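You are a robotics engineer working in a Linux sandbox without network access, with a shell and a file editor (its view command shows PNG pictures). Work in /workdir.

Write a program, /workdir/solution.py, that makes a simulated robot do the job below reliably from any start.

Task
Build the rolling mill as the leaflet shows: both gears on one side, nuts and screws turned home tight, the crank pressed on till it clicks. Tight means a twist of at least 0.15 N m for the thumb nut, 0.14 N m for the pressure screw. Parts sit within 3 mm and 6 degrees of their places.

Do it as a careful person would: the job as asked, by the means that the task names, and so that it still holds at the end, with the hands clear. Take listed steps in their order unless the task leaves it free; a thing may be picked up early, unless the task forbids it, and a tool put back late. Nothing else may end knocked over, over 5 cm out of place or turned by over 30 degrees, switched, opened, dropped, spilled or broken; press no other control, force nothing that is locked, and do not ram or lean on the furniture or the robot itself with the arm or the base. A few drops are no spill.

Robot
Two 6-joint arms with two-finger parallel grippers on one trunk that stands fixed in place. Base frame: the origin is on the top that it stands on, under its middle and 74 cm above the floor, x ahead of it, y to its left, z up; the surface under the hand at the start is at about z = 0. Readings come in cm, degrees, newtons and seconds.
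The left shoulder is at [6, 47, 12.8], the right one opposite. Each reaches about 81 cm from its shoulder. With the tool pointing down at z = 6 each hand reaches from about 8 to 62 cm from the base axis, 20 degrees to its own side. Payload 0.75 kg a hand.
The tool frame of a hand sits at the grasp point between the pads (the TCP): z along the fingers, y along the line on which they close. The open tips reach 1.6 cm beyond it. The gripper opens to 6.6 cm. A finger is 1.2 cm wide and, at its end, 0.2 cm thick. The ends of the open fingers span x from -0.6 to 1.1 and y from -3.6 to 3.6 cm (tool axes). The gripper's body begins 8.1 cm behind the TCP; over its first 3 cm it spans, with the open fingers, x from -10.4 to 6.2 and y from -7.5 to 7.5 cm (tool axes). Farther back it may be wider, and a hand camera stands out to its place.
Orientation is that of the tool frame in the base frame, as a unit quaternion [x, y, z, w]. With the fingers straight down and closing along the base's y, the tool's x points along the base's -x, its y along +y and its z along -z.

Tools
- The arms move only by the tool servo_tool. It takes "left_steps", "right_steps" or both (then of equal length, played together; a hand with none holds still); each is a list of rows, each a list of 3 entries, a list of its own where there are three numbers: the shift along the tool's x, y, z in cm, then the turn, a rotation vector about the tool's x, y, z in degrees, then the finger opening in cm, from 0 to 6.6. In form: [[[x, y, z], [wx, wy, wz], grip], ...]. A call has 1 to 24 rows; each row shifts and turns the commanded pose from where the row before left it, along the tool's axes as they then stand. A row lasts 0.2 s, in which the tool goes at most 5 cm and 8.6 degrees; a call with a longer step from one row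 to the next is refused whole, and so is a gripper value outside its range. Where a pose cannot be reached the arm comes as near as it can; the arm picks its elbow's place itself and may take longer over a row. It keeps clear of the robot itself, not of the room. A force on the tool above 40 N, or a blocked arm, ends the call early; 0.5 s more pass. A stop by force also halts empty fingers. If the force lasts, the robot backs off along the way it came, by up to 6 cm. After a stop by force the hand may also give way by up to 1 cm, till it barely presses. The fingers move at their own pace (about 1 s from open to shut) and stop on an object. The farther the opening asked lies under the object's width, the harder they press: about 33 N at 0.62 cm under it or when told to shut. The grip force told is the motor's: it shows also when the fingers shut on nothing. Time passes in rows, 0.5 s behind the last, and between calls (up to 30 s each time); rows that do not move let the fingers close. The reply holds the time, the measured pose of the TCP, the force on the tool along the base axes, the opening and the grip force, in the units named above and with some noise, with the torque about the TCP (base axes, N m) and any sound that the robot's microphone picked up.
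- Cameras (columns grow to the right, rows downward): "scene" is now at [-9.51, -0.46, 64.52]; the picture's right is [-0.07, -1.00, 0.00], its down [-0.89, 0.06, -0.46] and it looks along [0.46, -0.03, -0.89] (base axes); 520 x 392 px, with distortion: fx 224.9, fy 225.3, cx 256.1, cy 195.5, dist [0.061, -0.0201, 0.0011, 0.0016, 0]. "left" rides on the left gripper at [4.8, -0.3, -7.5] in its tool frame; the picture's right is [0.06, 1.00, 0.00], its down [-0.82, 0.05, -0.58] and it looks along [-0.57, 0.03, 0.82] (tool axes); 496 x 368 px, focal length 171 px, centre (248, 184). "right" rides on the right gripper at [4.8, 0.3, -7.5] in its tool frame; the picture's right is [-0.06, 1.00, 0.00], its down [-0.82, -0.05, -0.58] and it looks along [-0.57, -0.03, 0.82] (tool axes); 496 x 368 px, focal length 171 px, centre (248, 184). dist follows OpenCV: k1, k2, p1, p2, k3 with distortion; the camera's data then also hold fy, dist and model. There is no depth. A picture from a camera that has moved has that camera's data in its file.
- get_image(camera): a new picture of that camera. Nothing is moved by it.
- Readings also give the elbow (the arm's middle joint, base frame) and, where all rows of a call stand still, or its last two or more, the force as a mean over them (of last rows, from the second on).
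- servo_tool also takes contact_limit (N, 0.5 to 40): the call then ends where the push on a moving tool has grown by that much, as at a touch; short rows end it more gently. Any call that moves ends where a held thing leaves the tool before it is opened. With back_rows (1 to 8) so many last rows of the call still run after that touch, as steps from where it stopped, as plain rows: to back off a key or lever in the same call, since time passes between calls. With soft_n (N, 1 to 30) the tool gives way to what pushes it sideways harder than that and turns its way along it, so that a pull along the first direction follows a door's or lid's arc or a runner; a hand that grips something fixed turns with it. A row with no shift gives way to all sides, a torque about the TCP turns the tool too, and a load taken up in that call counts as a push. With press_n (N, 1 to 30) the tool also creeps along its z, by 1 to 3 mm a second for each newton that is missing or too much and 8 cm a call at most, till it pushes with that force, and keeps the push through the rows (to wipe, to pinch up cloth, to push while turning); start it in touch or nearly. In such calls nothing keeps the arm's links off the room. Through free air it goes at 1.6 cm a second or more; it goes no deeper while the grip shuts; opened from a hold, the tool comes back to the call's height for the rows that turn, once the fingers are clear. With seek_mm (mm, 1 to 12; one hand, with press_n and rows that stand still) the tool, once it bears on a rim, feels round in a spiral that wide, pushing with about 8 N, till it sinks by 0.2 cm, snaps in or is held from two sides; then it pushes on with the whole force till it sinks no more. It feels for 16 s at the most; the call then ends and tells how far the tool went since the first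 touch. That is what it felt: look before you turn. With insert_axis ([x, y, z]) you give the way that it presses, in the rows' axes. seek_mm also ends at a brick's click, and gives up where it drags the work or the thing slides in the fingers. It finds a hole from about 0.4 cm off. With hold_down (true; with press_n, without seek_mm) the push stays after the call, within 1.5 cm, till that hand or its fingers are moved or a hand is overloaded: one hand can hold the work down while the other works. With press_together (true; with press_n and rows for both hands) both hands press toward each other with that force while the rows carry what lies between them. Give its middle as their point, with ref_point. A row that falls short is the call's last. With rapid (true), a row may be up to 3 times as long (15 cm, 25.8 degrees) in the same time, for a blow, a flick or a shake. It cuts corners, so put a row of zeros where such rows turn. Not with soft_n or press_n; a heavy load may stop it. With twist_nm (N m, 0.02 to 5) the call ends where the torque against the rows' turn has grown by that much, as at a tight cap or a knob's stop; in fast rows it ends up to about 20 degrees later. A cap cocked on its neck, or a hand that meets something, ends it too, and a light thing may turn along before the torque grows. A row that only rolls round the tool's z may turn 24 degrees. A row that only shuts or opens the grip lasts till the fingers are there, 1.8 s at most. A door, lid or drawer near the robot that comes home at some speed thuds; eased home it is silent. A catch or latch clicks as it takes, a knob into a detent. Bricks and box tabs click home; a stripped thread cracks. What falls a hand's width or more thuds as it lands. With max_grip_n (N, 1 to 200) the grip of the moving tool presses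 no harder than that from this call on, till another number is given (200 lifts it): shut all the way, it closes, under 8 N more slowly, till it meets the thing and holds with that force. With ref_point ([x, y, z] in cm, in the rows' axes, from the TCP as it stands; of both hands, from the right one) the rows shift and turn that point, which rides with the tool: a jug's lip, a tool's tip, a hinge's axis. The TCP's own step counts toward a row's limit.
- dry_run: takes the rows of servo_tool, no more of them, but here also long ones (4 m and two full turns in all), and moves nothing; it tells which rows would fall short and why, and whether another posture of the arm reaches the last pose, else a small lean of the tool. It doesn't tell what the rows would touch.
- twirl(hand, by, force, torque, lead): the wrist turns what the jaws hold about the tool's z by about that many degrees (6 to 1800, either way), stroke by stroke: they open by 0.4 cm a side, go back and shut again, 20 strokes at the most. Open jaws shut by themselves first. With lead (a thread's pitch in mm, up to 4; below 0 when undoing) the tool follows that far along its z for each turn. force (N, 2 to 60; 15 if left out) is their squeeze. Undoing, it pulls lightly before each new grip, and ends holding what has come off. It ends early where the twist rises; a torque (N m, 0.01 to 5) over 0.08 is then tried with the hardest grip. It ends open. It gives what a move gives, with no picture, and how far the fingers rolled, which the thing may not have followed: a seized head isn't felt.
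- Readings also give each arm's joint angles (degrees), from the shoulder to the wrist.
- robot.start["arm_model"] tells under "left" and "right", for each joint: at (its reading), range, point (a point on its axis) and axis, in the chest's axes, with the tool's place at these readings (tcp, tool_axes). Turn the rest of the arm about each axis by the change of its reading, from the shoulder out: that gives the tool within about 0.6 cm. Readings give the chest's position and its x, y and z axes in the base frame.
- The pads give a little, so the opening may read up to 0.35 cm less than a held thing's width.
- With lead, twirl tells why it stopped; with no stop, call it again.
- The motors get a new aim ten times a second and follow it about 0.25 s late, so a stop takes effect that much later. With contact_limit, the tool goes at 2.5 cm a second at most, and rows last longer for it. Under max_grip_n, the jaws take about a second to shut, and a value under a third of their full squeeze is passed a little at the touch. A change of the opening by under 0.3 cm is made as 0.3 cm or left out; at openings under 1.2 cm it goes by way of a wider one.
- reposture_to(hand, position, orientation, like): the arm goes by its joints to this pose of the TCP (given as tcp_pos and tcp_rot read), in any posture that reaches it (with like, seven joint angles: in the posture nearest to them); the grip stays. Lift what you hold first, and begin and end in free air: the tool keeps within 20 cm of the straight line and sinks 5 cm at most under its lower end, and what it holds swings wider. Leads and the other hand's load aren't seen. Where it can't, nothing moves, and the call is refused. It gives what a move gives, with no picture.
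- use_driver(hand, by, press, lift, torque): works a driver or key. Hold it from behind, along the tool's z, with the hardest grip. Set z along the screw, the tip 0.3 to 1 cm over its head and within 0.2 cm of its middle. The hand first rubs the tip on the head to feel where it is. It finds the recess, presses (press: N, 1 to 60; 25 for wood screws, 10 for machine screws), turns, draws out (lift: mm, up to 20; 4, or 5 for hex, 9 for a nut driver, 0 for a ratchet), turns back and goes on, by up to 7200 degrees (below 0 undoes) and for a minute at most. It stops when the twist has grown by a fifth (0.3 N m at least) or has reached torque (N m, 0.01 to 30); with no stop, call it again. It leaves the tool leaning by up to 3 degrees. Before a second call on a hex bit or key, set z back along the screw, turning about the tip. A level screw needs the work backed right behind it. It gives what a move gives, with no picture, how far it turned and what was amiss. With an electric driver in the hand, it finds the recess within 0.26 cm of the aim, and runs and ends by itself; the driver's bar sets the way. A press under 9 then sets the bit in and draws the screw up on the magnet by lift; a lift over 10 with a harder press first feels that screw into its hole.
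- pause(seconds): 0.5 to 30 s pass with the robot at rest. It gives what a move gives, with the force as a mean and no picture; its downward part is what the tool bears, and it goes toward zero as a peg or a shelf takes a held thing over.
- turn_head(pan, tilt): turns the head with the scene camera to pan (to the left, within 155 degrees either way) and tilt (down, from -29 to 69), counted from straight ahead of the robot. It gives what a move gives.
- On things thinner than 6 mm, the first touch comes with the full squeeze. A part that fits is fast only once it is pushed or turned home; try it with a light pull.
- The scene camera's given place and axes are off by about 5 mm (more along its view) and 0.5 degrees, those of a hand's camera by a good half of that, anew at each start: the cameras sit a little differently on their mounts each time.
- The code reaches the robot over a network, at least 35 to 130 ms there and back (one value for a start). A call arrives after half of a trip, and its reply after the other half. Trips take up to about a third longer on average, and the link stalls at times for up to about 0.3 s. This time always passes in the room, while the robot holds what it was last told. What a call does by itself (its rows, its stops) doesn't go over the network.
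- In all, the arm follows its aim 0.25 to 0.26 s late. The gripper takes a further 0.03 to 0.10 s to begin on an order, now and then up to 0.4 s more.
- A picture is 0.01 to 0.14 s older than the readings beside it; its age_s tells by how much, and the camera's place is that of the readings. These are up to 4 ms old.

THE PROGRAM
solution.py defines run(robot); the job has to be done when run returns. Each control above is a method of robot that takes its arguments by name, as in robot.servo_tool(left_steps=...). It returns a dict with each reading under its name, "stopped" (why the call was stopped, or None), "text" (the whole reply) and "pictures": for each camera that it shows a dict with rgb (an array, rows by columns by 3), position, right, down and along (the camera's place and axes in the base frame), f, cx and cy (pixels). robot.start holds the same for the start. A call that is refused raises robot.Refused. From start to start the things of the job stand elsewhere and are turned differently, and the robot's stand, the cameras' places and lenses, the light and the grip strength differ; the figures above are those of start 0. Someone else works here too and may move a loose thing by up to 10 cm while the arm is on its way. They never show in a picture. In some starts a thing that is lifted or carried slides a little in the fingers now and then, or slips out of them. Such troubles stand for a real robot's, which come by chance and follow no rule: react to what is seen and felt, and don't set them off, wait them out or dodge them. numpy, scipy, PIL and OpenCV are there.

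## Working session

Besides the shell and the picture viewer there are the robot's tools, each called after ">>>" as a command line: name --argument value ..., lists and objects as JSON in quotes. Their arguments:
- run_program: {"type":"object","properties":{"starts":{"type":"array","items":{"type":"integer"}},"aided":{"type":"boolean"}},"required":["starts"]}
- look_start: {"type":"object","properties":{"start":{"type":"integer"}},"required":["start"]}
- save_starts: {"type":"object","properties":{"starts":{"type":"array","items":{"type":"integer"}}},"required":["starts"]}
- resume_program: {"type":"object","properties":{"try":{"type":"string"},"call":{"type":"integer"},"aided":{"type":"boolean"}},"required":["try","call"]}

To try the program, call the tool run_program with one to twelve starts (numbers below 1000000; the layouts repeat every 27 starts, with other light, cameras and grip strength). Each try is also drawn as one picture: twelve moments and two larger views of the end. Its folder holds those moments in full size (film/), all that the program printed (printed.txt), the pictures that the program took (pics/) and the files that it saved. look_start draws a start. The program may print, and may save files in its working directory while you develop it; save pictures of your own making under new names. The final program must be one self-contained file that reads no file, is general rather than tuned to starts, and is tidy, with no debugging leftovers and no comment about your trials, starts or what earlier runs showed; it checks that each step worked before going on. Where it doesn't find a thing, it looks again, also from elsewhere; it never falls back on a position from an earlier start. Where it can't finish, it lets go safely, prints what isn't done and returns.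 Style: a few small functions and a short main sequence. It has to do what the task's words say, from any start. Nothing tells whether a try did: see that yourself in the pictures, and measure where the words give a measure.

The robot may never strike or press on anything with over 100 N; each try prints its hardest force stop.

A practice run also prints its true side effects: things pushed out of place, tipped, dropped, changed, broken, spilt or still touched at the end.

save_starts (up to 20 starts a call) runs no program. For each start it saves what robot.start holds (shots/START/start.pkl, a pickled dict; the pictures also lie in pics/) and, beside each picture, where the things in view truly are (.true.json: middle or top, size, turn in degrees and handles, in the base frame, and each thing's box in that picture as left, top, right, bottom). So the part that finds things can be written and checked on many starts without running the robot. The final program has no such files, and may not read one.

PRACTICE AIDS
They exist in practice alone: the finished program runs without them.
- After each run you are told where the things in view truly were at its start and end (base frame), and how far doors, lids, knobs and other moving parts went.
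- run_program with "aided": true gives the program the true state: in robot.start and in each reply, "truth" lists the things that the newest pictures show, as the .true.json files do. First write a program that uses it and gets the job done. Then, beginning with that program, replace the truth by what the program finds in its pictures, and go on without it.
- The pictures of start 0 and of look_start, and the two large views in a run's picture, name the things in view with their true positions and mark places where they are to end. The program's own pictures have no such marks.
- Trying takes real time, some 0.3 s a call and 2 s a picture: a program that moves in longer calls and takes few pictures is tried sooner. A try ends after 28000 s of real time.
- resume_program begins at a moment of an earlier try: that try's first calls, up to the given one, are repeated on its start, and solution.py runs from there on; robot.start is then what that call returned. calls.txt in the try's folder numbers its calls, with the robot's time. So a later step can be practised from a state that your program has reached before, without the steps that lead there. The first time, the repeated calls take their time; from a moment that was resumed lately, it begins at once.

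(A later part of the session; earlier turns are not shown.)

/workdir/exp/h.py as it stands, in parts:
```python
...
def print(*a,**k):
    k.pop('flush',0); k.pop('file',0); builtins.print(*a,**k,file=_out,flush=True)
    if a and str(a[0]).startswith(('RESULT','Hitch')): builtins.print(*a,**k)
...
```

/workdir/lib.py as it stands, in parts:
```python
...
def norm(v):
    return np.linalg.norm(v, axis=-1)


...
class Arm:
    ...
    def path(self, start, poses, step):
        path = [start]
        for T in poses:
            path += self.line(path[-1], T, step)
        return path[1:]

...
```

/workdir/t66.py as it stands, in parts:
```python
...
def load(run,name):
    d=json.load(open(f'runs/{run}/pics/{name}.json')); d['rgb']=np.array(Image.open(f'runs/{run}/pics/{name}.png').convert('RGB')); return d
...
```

```bash
cd /workdir && cat src/d_arm.py src/dev.py && cat exp/h.py exp/full.py build.sh
```

```text
# ---------------------------------------------------------------- the arms

UPPER_ARM, FOREARM, HAND, ELBOW_OFFSET = 30.594, 30., 19.97, np.arctan(.2)
LOWEST, HIGHEST = np.radians([[-170, -101, 24, -120, 9, -170], [170, 68, 176, 120, 124, 170]])
SLACK = np.radians([2, 2, 9, 20, 3, 5])  # how far plans keep from the joints' limits
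DEAD_BAND = np.radians([.15, .62, .36, .15, .18, .2])  # how far friction lets each joint trail its command
MOST_DROOP = np.radians([0, 1.5, 1.5, 0, .7, 0])
CALIBRATION_SPREAD = np.r_[np.radians([1.2, .5, .5, 3, 2, 2.5]),  # the joints' zeros
                           .8, .6, .1, np.radians([.2, .2]),  # the base's place; the sag of shoulder and elbow
                           .04, .04, .04, np.radians([.15, .15, .15])]  # the camera on its mount
OPEN = 6.6
PAD, TIP, CAMERA = np.array([[.37, 0, .93], [.37, 0, 1.63], [4.8, 0, -7.5]])  # in the tool's axes


def about(axis, radians):
    return cv2.Rodrigues(axis * radians)[0]


def down(x, y, z, heading=0, lean=0):
    """A tool pose with the fingers down, leaning by `lean` toward `heading`, where its camera looks."""
    return shift(x, y, z) @ turn(z=heading) @ turn(y=180 - lean)


class Arm:
    """One arm. It learns where its tool truly is, and leads each joint through its friction."""

    def __init__(self, robot, side, last_seen):
        self.robot, self.side, self.sign, self.last_seen = robot, side, 1 if side == 'left' else -1, last_seen
        self.shoulder = np.add(robot.start['chest position'], robot.start['arm_model'][side]['point'][1])
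        self.errors, self.sightings, self.clicked = np.zeros(len(CALIBRATION_SPREAD)), [], False
        self.note(robot.start)
        self.aim, self.goal, self.droop, self.way = self.q, self.q, np.zeros(6), np.zeros(6)
        self.grip, self.load, self.width, self.wood, self.misses = OPEN, None, 0, None, []
        self.told_mount = self.mount = inv(self.forward(self.q)) @ Picture(robot.start['pictures'][side]).T

    # Kinematics as read from the motors.

    def forward(self, q):
        waist, forearm = about(Z, q[0]), about(Y, q[1] + q[2])
        wrist = self.elbow(q) + waist @ forearm[:, 2] * FOREARM
        R = waist @ forearm @ about(Z, q[3]) @ about(Y, q[4]) @ about(Z, q[5])
        return pose(wrist + HAND * R[:, 2], R)

    def elbow(self, q):
        return self.shoulder + about(Z, q[0]) @ about(Y, q[1] + ELBOW_OFFSET)[:, 2] * UPPER_ARM

    def backward(self, T):
        """The joint angles for a tool pose, with the elbow up and the wrist bent down."""
        x, y, z = wrist = T[:3, 3] - HAND * T[:3, 2] - self.shoulder
        bend = np.arccos(np.clip((wrist @ wrist - UPPER_ARM ** 2 - FOREARM ** 2) / (2 * UPPER_ARM * FOREARM), -1, 1))
        lift = np.arctan2(np.hypot(x, y), z) - np.arctan2(FOREARM * np.sin(bend), UPPER_ARM + FOREARM * np.cos(bend))
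        R = (about(Z, np.arctan2(y, x)) @ about(Y, lift + bend)).T @ T[:3, :3]
        roll, pitch = np.arctan2(R[1, 2], R[0, 2]), np.arccos(np.clip(R[2, 2], -1, 1))
        rest = (about(Z, roll) @ about(Y, pitch)).T @ R
        return np.array([np.arctan2(y, x), lift - ELBOW_OFFSET, bend + ELBOW_OFFSET, roll, pitch,
                         np.arctan2(rest[1, 0], rest[0, 0])])

    # True kinematics: the joints' zero errors, their sag and a shift of the base are added.

    def joint_errors(self, q, errors):
        upper, fore = np.sin(q[1] + ELBOW_OFFSET), np.sin(q[1] + q[2])
        return errors[:6] + np.r_[0, errors[9] * (fore + upper - 1.3), errors[10] * (fore - .8), 0, 0, 0]

    def tool_at(self, q, errors):
        return pose(errors[6:9]) @ self.forward(q + self.joint_errors(q, errors))

    def camera_at(self, q, errors):
        return self.tool_at(q, errors) @ self.mount @ twist(errors[11:])

    def joints_for(self, T):
        q = self.backward(pose(-self.errors[6:9]) @ T)
        return q - self.joint_errors(q - self.errors[:6], self.errors)

    def within_reach(self, q, slack=0):
        """Inside the joints' ranges or no farther out than now, with the left elbow kept in from the wall."""
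        inside = (np.minimum(LOWEST, self.goal - .01) + slack < q) & (q < np.maximum(HIGHEST, self.goal + .01) - slack)
        wall = max(abs(self.shoulder[1]) + 8, self.elbow(self.goal)[1] + .2) - 25 * np.min(slack).clip(max=0)
        return inside.all() and self.elbow(q)[1] < wall

    def gap_to_base(self, q, points):
        """How far points of the hand are from the space round the arm's base that the robot keeps it out of."""
        x, y, z = (move(self.forward(q), points) - self.shoulder * (1 - Z)).T
        return np.max([np.hypot(x, y) - 11.2, .25 * x - .97 * self.sign * y - 10.05, z - 9], 0).min()

    @property
    def tool(self):
        return self.tool_at(self.q, self.errors)

    def calibrate(self, q, camera, at):
        """Learns the errors from one more true camera pose, which was measured on a thing at `at`."""
        self.sightings.append((q, inv(camera) @ pose(at), pose(-np.array(at))))

        def misfit(errors):
            gaps = [untwist(A @ self.camera_at(joints, errors) @ B) for joints, B, A in self.sightings]
            return np.r_[np.ravel(gaps / np.repeat([.05, .004], 3)), errors / CALIBRATION_SPREAD]
        self.errors = least_squares(misfit, self.errors, x_scale=CALIBRATION_SPREAD, loss='soft_l1', f_scale=2,
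                                    max_nfev=6).x

    # Readings and pictures.

    def note(self, reply):
        self.reply, self.opening = reply, reply[self.side + '_opening']
        self.clicked |= any(sound in reply['text'].partition('heard:')[2] for sound in ('snap', 'click'))
        R = Rotation.from_quat(reply[self.side + '_tcp_rot']).as_matrix()
        self.q = self.backward(pose(reply[self.side + '_tcp_pos'], R))
        return reply

    def look(self):
        picture = Picture(self.robot.get_image(camera=self.side)['pictures'][self.side])
        picture.side, picture.q = self.side, self.backward(picture.T @ inv(self.told_mount))
        picture.T, picture.tool = self.camera_at(picture.q, self.errors), self.tool_at(picture.q, self.errors)
        covered = picture.silhouette(fingers(self.opening), picture.T @ inv(self.mount))
        covered[310:] = 1
        picture.free = cv2.erode(1 - covered, np.ones((5, 5), np.uint8), borderValue=0)
        self.wood = picture.wood_tone() if self.wood is None else self.wood
        picture.read_colours(self.wood)
        return picture

    def find_mount(self):
        """Measures where the camera truly sits on the hand, from the open fingers' edges."""
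        picture = self.look()
        picture.T, picture.free, picture.shares = self.mount, np.ones_like(picture.free), None
        seen = fit([picture], fingertips(self.opening), pose(), (.3, .3, .3, .004, .004, .004),
                   (10, 8, 8, 6, 6, 4, 3, 2, 1.5, 1, 1), pivot=pose())
        self.mount = inv(seen.T) @ self.mount

    # Motion.

    def line(self, start, T, step):
        """Joint angles along the straight way from the joint angles `start` to the tool pose T."""
        end, begin = self.joints_for(T), self.tool_at(start, self.errors)[:3, 3]
        count = int(max(norm(T[:3, 3] - begin) / step, np.degrees(np.abs(end - start)).max() / min(6, 4 * step))) + 1
        path = []
        for t in np.arange(1, count + 1) / count:
            q = start + t * (end - start)
            path.append(self.joints_for(pose(begin + t * (T[:3, 3] - begin), self.tool_at(q, self.errors)[:3, :3])))
        return path

    def path(self, start, poses, step):
        path = [start]
        for T in poses:
            path += self.line(path[-1], T, step)
        return path[1:]

    def rows_to(self, aim):
        """The servo rows that take the commanded pose to these joint angles."""
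        start, end = self.forward(self.aim), self.forward(aim)
        d = untwist(inv(start) @ end)
        count = int(max(norm(d[:3]) / 4.9, np.degrees(norm(d[3:])) / 8.5)) + 1
        self.aim = aim
        return [[(about(d[3:], -k / count) @ d[:3] / count).tolist(), np.degrees(d[3:] / count).tolist(), self.grip]
                for k in range(count)]

    def follow(self, path, learn=1, **options):
        """Moves through joint angles and learns from the miss: a small one is droop, the rest lies in the command."""
        rows, rest = [], self.droop - np.clip(self.droop, -MOST_DROOP, MOST_DROOP)
        self.aim, self.droop = self.aim + rest, self.droop - rest
        for q in path:
            self.way = np.clip(self.way + np.degrees(q - self.goal) / .15, -1, 1)
            rows += self.rows_to(q - self.droop + DEAD_BAND * self.way)
            self.goal = q
        arrived = self.play(rows, **options)
        if learn and arrived:
            self.droop, self.goal = self.droop + learn * np.clip(self.q - self.goal, -.04, .04), self.q
        self.check_load()
        return arrived

    def play(self, rows, **options):
        """Tells whether all rows ran in full. If not, the robot has set the commanded pose to where the arm got."""
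        for k in range(0, len(rows), 24):
            reply = self.note(self.robot.servo_tool(**{self.side + '_steps': rows[k:k + 24]}, **options))
            if reply['stopped'] or 'out of reach' in reply['text']:
                self.aim, self.goal, self.way = self.q - self.droop * (not reply['stopped']), self.q, np.zeros(6)
                return False
        return True

    def go(self, *poses, step=3., **options):
        """Moves straight through these true tool poses. Tells whether it got there."""
        path = self.path(self.goal, poses, step)
        if not all(self.within_reach(q, -.02) for q in path):
            raise Trouble(f'the {self.side} arm cannot reach there')
        return self.follow(path, **options)

    def set_grip(self, opening, **options):
        self.grip = float(np.clip(opening, 0, OPEN))
        self.play([[[0, 0, 0], [0, 0, 0], self.grip]], **options)

    def roll(self, degrees, rate=24, **options):
        """Turns the last joint alone. Tells whether it got there."""
        count = int(abs(degrees) / rate) + 1
        self.aim, self.goal = (q + [0, 0, 0, 0, 0, np.radians(degrees)] for q in (self.aim, self.goal))
        return self.play([[[0, 0, 0], [0, 0, degrees / count], self.grip]] * count, **options)

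    def push(self, way):
        """The force with which the tool presses along a direction."""
        return -way @ self.reply[self.side + '_force']

    def twist(self):
        """The torque against a turn to the right about the fingers."""
        return -self.tool[:3, 2] @ self.reply[self.side + '_moment']

    def offset(self, T):
        """How far the load, or else the pads, are from where the tool pose T would have them."""
        return ((self.tool - T) @ np.r_[self.load.T[:3, 3] if self.load else PAD, 1])[:3]

    def aim_at(self, T, way, tolerance=.035):
        """Comes up to a pose along `way`, again and again till the joints' friction leaves the tool on that line."""
        side = unit(np.cross(way, T[:3, 3] - self.shoulder))
        run_up = pose(.5 * side - 1.6 * way) @ T, pose(-.6 * way) @ T
        for k in range(12):
            if not self.go(*run_up, T, step=.7, learn=max(.35, 1 / (k + 1))):
                raise Trouble(f'something stops the {self.side} arm')
            if norm(np.cross(self.offset(T), way)) < tolerance + .004 * k and abs(self.offset(T) @ way) < .15:
                return

    def holds(self, width):
        return abs(self.opening + .1 - width) < .35

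    def missed(self, T):
        """How often the fingers have just failed to get a part from about this tool pose."""
        return sum(norm(untwist(inv(miss) @ T) / np.repeat([3, .5], 3)) < 1 for miss in self.misses)

    def check_load(self):
        """Notes where the load is. The opening tells if it has shifted or fallen out."""
        load = self.load
        if load:
            self.last_seen[load.kind] = self.tool[:3, 3]
        if load and not self.holds(self.width):
            self.load, self.width = load if self.opening > .3 else None, self.opening + .1
            raise Trouble(f'the {load.kind} has slipped')

# ================================================================ development helpers
import pickle, time, os
np.set_printoptions(suppress=True, linewidth=200, precision=2)
def angle(a, b): return np.degrees(np.arccos(np.clip(unit(a) @ unit(b), -1, 1)))
def show(T):
    d=untwist(T); return np.r_[d[:3],np.degrees(d[3:])].round(2)
def draw(pic,items=(),scale=3,crop=None,gamma=0.7,others=()):
    im=(255*(pic.rgb[:,:,::-1]/255.)**gamma).astype(np.uint8); im=cv2.resize(im,None,fx=scale,fy=scale,interpolation=cv2.INTER_CUBIC); U=[]
    for i,(shape,T) in enumerate(items):
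        shape=SHAPES[shape] if isinstance(shape,str) else shape
        _,uv,n,rim=pic.outline(shape,T,others); U.append(uv)
        for u in uv: cv2.circle(im,tuple(np.round(((u+.5)*scale-.5)*16).astype(int)),10,[(0,0,255),(0,255,0),(255,0,255),(255,255,0)][i%4],-1,cv2.LINE_AA,4)
    if crop is True:
        U=U[0]; lo,hi=(U.min(0),U.max(0)) if len(U) else (np.zeros(2),np.ones(2)*50)
        crop=np.r_[lo-20,hi+20].clip(0)
    if crop is not None:
        c=(np.array(crop)*scale).astype(int); im=im[c[1]:c[3],c[0]:c[2]]
    return cv2.rotate(im,cv2.ROTATE_180) if not pic.dist.any() else im
def tile(ims,out,cols=4,size=400,tall=None):
    R=[]; tall=tall or size
    for im in ims:
        s=min(size/im.shape[1],tall/im.shape[0]); x=cv2.resize(im,None,fx=s,fy=s,interpolation=cv2.INTER_AREA)[:tall,:size]; t=np.zeros((tall,size,3),np.uint8); t[:x.shape[0],:x.shape[1]]=x; R.append(t)
    while len(R)%cols: R.append(np.zeros((tall,size,3),np.uint8))
    cv2.imwrite(out,np.vstack([np.hstack(R[i:i+cols]) for i in range(0,len(R),cols)]))
def save_arms(name,*arms,**extra):
    pickle.dump(([{k:v for k,v in a.__dict__.items() if k not in('robot','reply')} for a in arms],extra),open(name,'wb'))
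def load_arms(name,robot):
    states,extra=pickle.load(open(name,'rb')); arms=[]
    for s in states:
        a=Arm.__new__(Arm); a.__dict__.update(s); a.robot=robot; arms.append(a)
    return arms,extra
class Counter:
    def __init__(s,robot): s.r=robot; s.n=0; s.start=robot.start; s.Refused=robot.Refused; s.truth=robot.start.get('truth')
    def __getattr__(s,name):
        f=getattr(s.r,name)
        def g(**k):
            s.n+=1; r=f(**k)
            if r.get('truth'): s.truth=r['truth']
            return r
        return g
def said(r):
    return ' | '.join(l for l in r['text'].split('\n') if not l.startswith(('left_','right_','chest','head pan','t:')) and 'joints allow' not in l)[:600]
F0=shift(17.5,2,0)
def save_bench(name,b,**extra):
    th=lambda t:t and (t.kind,t.T,t.score)
    arms=[{k:(th(v) if k=='load' else v) for k,v in a.__dict__.items() if k not in('robot','reply')} for a in b.arms]
    rest={k:v for k,v in b.__dict__.items() if k not in('robot','arms','fixtures','loose','done')}
    pickle.dump(dict(arms=arms,fixtures=[th(t) for t in b.fixtures.values()],loose=[th(t) for t in b.loose],done=len(b.done),rest=rest,extra=extra),open(name,'wb'))
def load_bench(name,robot=None):
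    s=pickle.load(open(name,'rb')); b=Bench.__new__(Bench); b.robot=robot; b.arms=[]
    for d in s['arms']:
        a=Arm.__new__(Arm); a.clicked=False; a.misses=[]; a.__dict__.update(d); a.robot=robot; a.load=a.load and Thing(*a.load); b.arms.append(a)
        if robot: a.note(robot.start)
    b.fixtures={t[0]:Thing(*t) for t in s['fixtures']}; b.loose=[Thing(*t) for t in s['loose']]; b.done=STEPS[:s['done']]; b.__dict__.update(s['rest']); b.extra=s['extra']
    b.__dict__.setdefault('last_seen',{})
    for a in b.arms: a.last_seen=b.last_seen
    return b
# ---- harness: logging wrappers
LOG=[]; STATE={}
def now(): return f"[{STATE['robot'].n} t{STATE['robot'].t:.0f} cpu{time.process_time():.0f}]"
class Spy(Counter):
    t=0
    def __getattr__(s,name):
        f=getattr(s.r,name)
        def g(**k):
            s.n+=1; r=f(**k); s.t=r.get('t',s.t)
            if r.get('truth'): s.truth=r['truth']
            x=said(r) if name!='get_image' else ''
            if r.get('stopped') or any(w in x for w in('sound','heard','short','click','thud','crack','snap')): print('   !',now(),name,r.get('stopped'),x[:330])
            return r
        return g
def wrap(owner,name,before=None,after=None):
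    f=owner[name] if isinstance(owner,dict) else getattr(owner,name)
    def g(*a,**k):
        if before: before(*a,**k)
        try: r=f(*a,**k)
        except Trouble as e: print('   TROUBLE in',name,now(),e); raise
        if after: after(r,*a,**k)
        return r
    if isinstance(owner,dict): owner[name]=g
    else: setattr(owner,name,g)
G_=globals()
NAMES={'bearing':'bronze bearing','block':'pressure block','bridge':'mill bridge','nut':'thumb nut','screw':'pressure screw','crank':'mill crank','frame':'mill frame'}
def true_near(c,kind):
    L=STATE['robot'].truth or []; L=L['things'] if isinstance(L,dict) else L
    return min((t for t in L if t['name']==NAMES.get(kind,kind)),key=lambda t:norm(t['centre']-c),default=None)
def lean_(T): return angle(T[:3,2],-Z)
def note(items,tag): LOG[-1].setdefault('items',[]).extend([(k,np.array(T)) for k,T in items]); LOG[-1]['tag']=tag
def logpic(p,a):
    LOG.append(dict(n=STATE['robot'].n,side=a.side,jpg=cv2.imencode('.jpg',p.rgb,[1,97,cv2.IMWRITE_JPEG_SAMPLING_FACTOR,cv2.IMWRITE_JPEG_SAMPLING_FACTOR_444])[1],T=p.T,tool=p.tool,q=p.q,f=p.f,c=p.c,opening=a.opening,wood=a.wood,mount=a.mount,tag='',truth=STATE['robot'].truth,step=len(STATE['bench'].done) if 'bench' in STATE else -1))
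wrap(Arm,'look',after=logpic)
wrap(Arm,'aim_at',after=lambda r,a,T,*x:print('   aimed',now(),a.offset(T)))
wrap(Bench,'overview',after=lambda r,b:print('overview',now(),*[f'{k} {show(t.T)[[0,1,5]]} {t.score:.2f}' for k,t in b.fixtures.items() if k in FIXTURES]))
wrap(Bench,'calibrate',after=lambda r,b,a:print('calibrated',now(),a.side,len(a.sightings),np.degrees(a.errors[:6]).round(1),a.errors[6:9]))
wrap(Bench,'survey',after=lambda r,b,p:print('survey',now(),*[f'{t.kind[:3]}{t.centre.round(1)}{t.score:.2f}' for t in b.loose]))
def _ex(r,b,a,t): print('  examined',now(),a.side,t.kind,t.centre,'up',t.T[2,:3],round(t.score,2),len(r)); note([(t.kind,t.T)],'examine')
wrap(Bench,'examine',after=_ex)
def _pk(b,c,t,p): print('  pick',now(),c.arm.side,t.kind,'lean %.0f>%.0f cost %.1f'%(lean_(c.start.T@c.grip.G),lean_(c.end.T@c.grip.G),c.cost),'to',c.end.T[:3,3])
wrap(G_,'pick',before=_pk,after=lambda r,b,c,t,p:print('   picked',now(),c.arm.opening,'vs plan',show(c.grip.G@c.arm.load.T)))
def _ml0(a,p): STATE['G']=a.load.T.copy()
def _ml1(r,a,p):
    d=show(inv(STATE['G'])@a.load.T); note([(a.load.kind,p.tool@a.load.T)],'load')
    T=p.tool@a.load.T; t=true_near(move(T,a.load.shape.centre),a.load.kind)
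    print('   load',now(),'moved',d,'est',move(T,a.load.shape.centre),'tilt %.1f'%angle(T[:3,2],Z),*(['TRUE',t['centre'],t['tilt'],t['yaw']] if t else []))
wrap(G_,'measure_load',_ml0,_ml1)
def _sg(r,b,a,st,p):
    r=r[1]; STATE['F']=r; STATE['step']=st; note([('bridged frame' if st.kind in ('nut','screw','crank') else 'frame',r)],'sight')
    if a.load or r is b.frame.T: print('   sight',now(),'top',show(inv(F0@shift(z=15))@r@shift(z=15)),*(['FRAME MOVED',show(b.frame.T)] if r is b.frame.T else []))
wrap(G_,'sight',after=_sg)
wrap(G_,'let_go',before=lambda a,*x,**k:print('   let go',now(),a.load and show(inv(STATE.get('F',F0))@a.tool@a.load.T),a.reply[a.side+'_force']))
def _ho(r,b,st,S):
    T=STATE['best']; t=true_near(move(T,SHAPES[st.kind].centre),st.kind); note([(st.kind,T)],'seat')
    print('   seat',now(),st.kind,len(S),'h%.2f c%.2f'%r,t and (t['centre'],t['yaw'],t['tilt']))
wrap(G_,'best_pose',after=lambda r,*a,**k:STATE.update(best=r[0]))
wrap(G_,'seat',after=_ho)
wrap(G_,'snug',after=lambda r,b,a,st:print('   snug',now(),round(r,3),a.reply[a.side+'_grip_force']))
wrap(G_,'clear_out',before=lambda b,p:print('  clear out',now(),p.kind,p.centre))
wrap(G_,'close_in',after=lambda r,a,T:print('   closed',now(),r,'lean %.0f'%lean_(T),'off',a.offset(T)))
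wrap(G_,'plan_way',after=lambda r,a,room,goal,o,load:load and print('   way',now(),a.tool[:3,3].round(0),*[T[:3,3].round(0) for T in r]))
wrap(G_,'set_aside',before=lambda b,a:print('  set aside',now(),a.side))
VERDICT=[]
def _tr(b,a,g):
    x=b.room(a).arm_gap(a,a.q,max(a.opening,a.grip),a.load)
    if x<-.3: print('   TIGHT START',now(),a.side,'%.2f'%x,a.tool[:3,3])
wrap(Bench,'travel',before=_tr)
def judge(r,b,st):
    fr=true_near(F0[:3,3],'frame'); F=shift(*fr['centre'][:2])@turn(z=(fr['yaw']+180)%180-90) if fr else F0
    c=move(F@st.place,SHAPES[st.kind].centre); t=true_near(c,st.kind); d=norm(t['centre']-c) if t else 99
    ok=d<(1.6 if st.kind=='crank' else 1. if st.kind in KNOBS else .5); print('   JUDGE %.2f'%d,r,'' if ok==r else 'WRONG')
    if ok!=r: VERDICT.append('(WRONG)')
wrap(G_,'inspect',after=judge)
_go=Arm.go
def go_(a,*p,**k):
    r=_go(a,*p,**k)
    if STATE.get('press') and k.get('learn')==0: 
        t=None
        if a.load and STATE.get('watch'): a.look(); t=true_near(a.tool[:3,3],'crank')
        print('     press',now(),a.side,show(inv(STATE['bench'].frame.T)@a.tool@a.load.T) if a.load else move(inv(STATE['bench'].frame.T)@a.tool,TIP),a.reply[a.side+'_force'],a.opening,*([t['centre'],t['yaw'],t['tilt']] if t else []))
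    elif STATE.get('inserting') and k.get('learn')==0 and a.load:
        F=inv(STATE['F']@pose(STATE['step'].place[:3,3])); print('     push',now(),(F@p[-1]@a.load.T)[:3,3],(F@a.tool@a.load.T)[:3,3],a.reply[a.side+'_force'])
    return r
Arm.go=go_
wrap(G_,'insert',before=lambda *a:STATE.update(inserting=1),after=lambda *a:STATE.update(inserting=0))
wrap(G_,'fetch',before=lambda *a:STATE.update(inserting=0))
wrap(G_,'set_fingertips',after=lambda r,b,a,*x:STATE.update(press=1))
def _as(r,b,again,k):
    st=STEPS[k]; STATE['press']=0
    f=true_near(F0[:3,3],'frame'); F=shift(*f['centre'][:2])@turn(z=(f['yaw']+180)%180-90) if f else F0
    c=move(F@st.place,SHAPES[st.kind].centre); t=true_near(c,st.kind); d=norm(t['centre']-c) if t else 99
    if k==13 and t: d=np.hypot(np.hypot(*(t['centre']-move(F,(0,0,8.65)))[::2])-3,t['centre'][1]-c[1]+.1)
    VERDICT.append(f"{st.kind[:2]}{'' if d<.35 else '!%.1f'%d}"); print('   TRUE',t and t['centre'],'off %.2f'%d,'frame',f and (f['centre'],f['yaw'],f['tilt'])); checkpoint(b)
    if d>.6 and STATE.get('strict',True): raise SystemExit
wrap(G_,'assemble',after=_as)
def _fc(r,b,again,k): b.robot.pause(seconds=3); b.arms[1].look(); _as(r,b,again,13)
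wrap(G_,'fit_crank',after=_fc)
wrap(G_,'prepare',after=lambda r,b,a:checkpoint(b))
def _ch(b):
    if STATE['robot'].n>3: checkpoint(b,'trouble'); VERDICT.append('(h)'); STATE['inserting']=STATE['press']=0
    if VERDICT[-4:]==['(h)']*4: raise SystemExit
wrap(G_,'clear_hands',before=_ch)
def full(robot,resume=None,first=None,upto=14):
    import traceback,resource
    b=start(robot,resume); b.__dict__.setdefault('last_seen',{})
    try:
        if not resume: persist(b,prepare)
        for k in range(len(b.done) if first is None else first,upto): persist(b,assemble if k<13 else fit_crank,k)
        for a in b.arms: b.park(a)
    except SystemExit: pass
    except Trouble as e: print('RESULT gave up',e)
    except Exception: traceback.print_exc(file=sys.stdout); checkpoint(b,'crash')
    finish(); print('RESULT',now(),*VERDICT,resource.getrusage(0).ru_maxrss//1024,'MB')
import sys,builtins
_out=open('log.txt','w')
def print(*a,**k):
    k.pop('flush',0); k.pop('file',0); builtins.print(*a,**k,file=_out,flush=True)
    if a and str(a[0]).startswith(('RESULT','Hitch')): builtins.print(*a,**k)
def start(robot,resume=None):
    robot=STATE['robot']=Spy(robot)
    if resume:
        b=load_bench('/workdir/runs/'+resume,robot); robot.n=b.extra['n']
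    else: b=Bench(robot)
    STATE['bench']=b; return b
def checkpoint(b,name=None):
    n=STATE['robot'].n; save_bench(f'c{n}.pkl',b,n=n); print('== checkpoint',name or len(b.done),now(),flush=True)
def finish(): pickle.dump(LOG,open('log.pkl','wb'))
def run(robot): full(robot)
#!/bin/bash
# build.sh exp.py : development build; without argument: the final program
cd /workdir
if [ -z "$1" ]; then cat src/[a-z]_*.py > solution.py; else cat src/[a-y]_*.py src/dev.py "$@" > solution.py; fi
cat src/[a-y]_*.py src/dev.py > lib.py
python3 -c "import ast;ast.parse(open('solution.py').read())"
```

```bash
cd /workdir && head -5 runs/064_start156/calls.txt | cut -c1-250; grep -n "max_grip" runs/064_start156/calls.txt | cut -c1-160 | tail -30; ls runs/064_start156/pics | sed -n '1,10p'; cat runs/064_start156/pics/$(ls runs/064_start156/pics | grep json | sed -n '100p')
```

```text
1 2.0 s servo_tool
2 4.1 s servo_tool
3 4.1 s get_image
4 17.1 s get_image
5 20.8 s servo_tool
000_left.json
000_left.png
000_right.json
000_right.png
000_scene.json
000_scene.png
003_scene.json
003_scene.png
004_left.json
004_left.png
{"position": [24.68, -8.38, 18.85], "right": [0.0663, 0.9956, -0.0658], "down": [0.7981, -0.0133, 0.6023], "along": [0.5988, -0.0924, -0.7955], "f": 171.1, "cx": 248.0, "cy": 184.0, "age_s": 0.118}
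```

```bash
cd /workdir && cat > t84.py <<'E'
import glob,json,os,numpy as np,cv2
r='runs/064_start156'
calls={int(l.split()[0]):float(l.split()[1]) for l in open(r+'/calls.txt') if l.strip() and l.split()[0].isdigit()}
P=np.array([24.2,-15.6,5.5]); rows=[]
for j in sorted(glob.glob(r+'/pics/*_right.json'),key=lambda s:int(os.path.basename(s).split('_')[0])):
    d=json.load(open(j)); n=int(os.path.basename(j).split('_')[0])
    R=np.c_[d['right'],d['down'],d['along']]; p=(P-d['position'])@R
    if p[2]<2: continue
    uv=p[:2]/p[2]*d['f']+[d['cx'],d['cy']]
    if 30<uv[0]<466 and 20<uv[1]<300 and np.linalg.norm(p)<22 and calls.get(n,0)>1500: rows.append((n,calls.get(n),j,uv,p[2]))
print([(n,t) for n,t,*_ in rows])
ims=[]
for n,t,j,uv,z in rows[:36]:
    im=cv2.imread(j[:-5]+'.png'); h=int(171*7/z); im=cv2.copyMakeBorder(im,300,300,300,300,cv2.BORDER_CONSTANT); u,v=(uv+300).astype(int)
    c=cv2.rotate(cv2.resize(im[v-h:v+h,u-h:u+h],(220,220),interpolation=cv2.INTER_CUBIC),cv2.ROTATE_180); c=(255*(c/255.)**.7).astype(np.uint8)
    cv2.putText(c,f'{n} t{t:.0f}',(3,14),0,.5,(0,255,255),1); ims.append(c)
while len(ims)%6: ims.append(np.zeros_like(ims[0]))
cv2.imwrite('v/s156.png',np.vstack([np.hstack(ims[i:i+6]) for i in range(0,len(ims),6)]))
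E
python3 t84.py
```

```text
[(841, 1528.5), (843, 1536.0), (845, 1540.3), (847, 1542.3), (854, 1560.6), (944, 1709.6), (946, 1712.0), (949, 1714.4), (952, 1721.7), (962, 1733.8), (975, 1751.1), (977, 1754.6), (979, 1759.2), (981, 1762.1), (983, 1764.8), (985, 1768.5), (987, 1775.5), (990, 1779.9), (994, 1791.9), (996, 1794.0), (999, 1804.0), (1002, 1811.5), (1009, 1823.8), (1033, 1854.7), (1100, 1965.5), (1113, 1981.0), (1123, 2004.2), (1142, 2038.4), (1144, 2043.2), (1161, 2068.3), (1163, 2075.3), (1189, 2129.1), (1217, 2193.0), (1219, 2195.1), (1221, 2196.4), (1246, 2234.6), (1248, 2237.6), (1265, 2259.0), (1269, 2272.2), (1271, 2285.0), (1276, 2292.0), (1281, 2297.7), (1291, 2309.2), (1297, 2319.4), (1299, 2326.2), (1342, 2422.1), (1344, 2426.0), (1369, 2486.5), (1408, 2560.8), (1410, 2562.3), (1412, 2564.1), (1436, 2603.6), (1438, 2604.6), (1455, 2634.7), (1460, 2653.3), (1462, 2657.1), (1467, 2662.1), (1472, 2666.2), (1482, 2683.4), (1488, 2696.8), (1490, 2700.3), (1532, 2780.3), (1534, 2781.2), (1560, 2824.4), (1562, 2826.2), (1564, 2835.5), (1568, 2840.5), (1581, 2866.2), (1585, 2869.8), (1587, 2873.8), (1592, 2882.2), (1610, 2909.9), (1612, 2913.7), (1617, 2921.0), (1619, 2932.7), (1622, 2936.9), (1625, 2938.9), (1630, 2946.0), (1632, 2948.8), (1655, 2993.8), (1674, 3037.1), (1676, 3039.5), (1697, 3071.0), (1699, 3077.0), (1704, 3082.3), (1711, 3090.4), (1754, 3166.1), (1760, 3176.2), (1762, 3177.3), (1765, 3180.3), (1772, 3186.3), (1774, 3189.5), (1800, 3240.6), (1870, 3356.0), (1872, 3361.3), (1876, 3364.9), (1889, 3395.0), (1921, 3449.3), (1927, 3461.0), (1940, 3486.9), (1979, 3553.3), (1998, 3595.8), (2000, 3597.3), (2021, 3634.9), (2023, 3636.4), (2028, 3640.8), (2033, 3646.4), (2077, 3724.5), (2083, 3734.4), (2085, 3736.5), (2095, 3745.6), (2097, 3749.6),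 (2124, 3798.4), (2192, 3917.8), (2194, 3919.8), (2198, 3925.1), (2211, 3956.7), (2242, 4011.1), (2248, 4019.4), (2261, 4045.0), (2300, 4109.8), (2319, 4151.0), (2321, 4152.7), (2337, 4184.7), (2342, 4189.6), (2344, 4191.2), (2349, 4197.0), (2354, 4201.0), (2397, 4276.2), (2403, 4286.4), (2406, 4288.8), (2409, 4292.1), (2416, 4300.8), (2418, 4304.1), (2445, 4349.6), (2511, 4467.5), (2513, 4469.4), (2517, 4474.5), (2530, 4510.0), (2562, 4564.4), (2568, 4568.9), (2581, 4595.0), (2620, 4659.7), (2639, 4701.3), (2641, 4702.8), (2657, 4733.2), (2662, 4738.5), (2664, 4741.8), (2669, 4746.7), (2676, 4755.2), (2718, 4833.0), (2724, 4837.2), (2726, 4840.5), (2729, 4842.1), (2736, 4852.6), (2738, 4854.2), (2765, 4902.6), (2831, 5017.4), (2833, 5018.9), (2837, 5027.8)]
```

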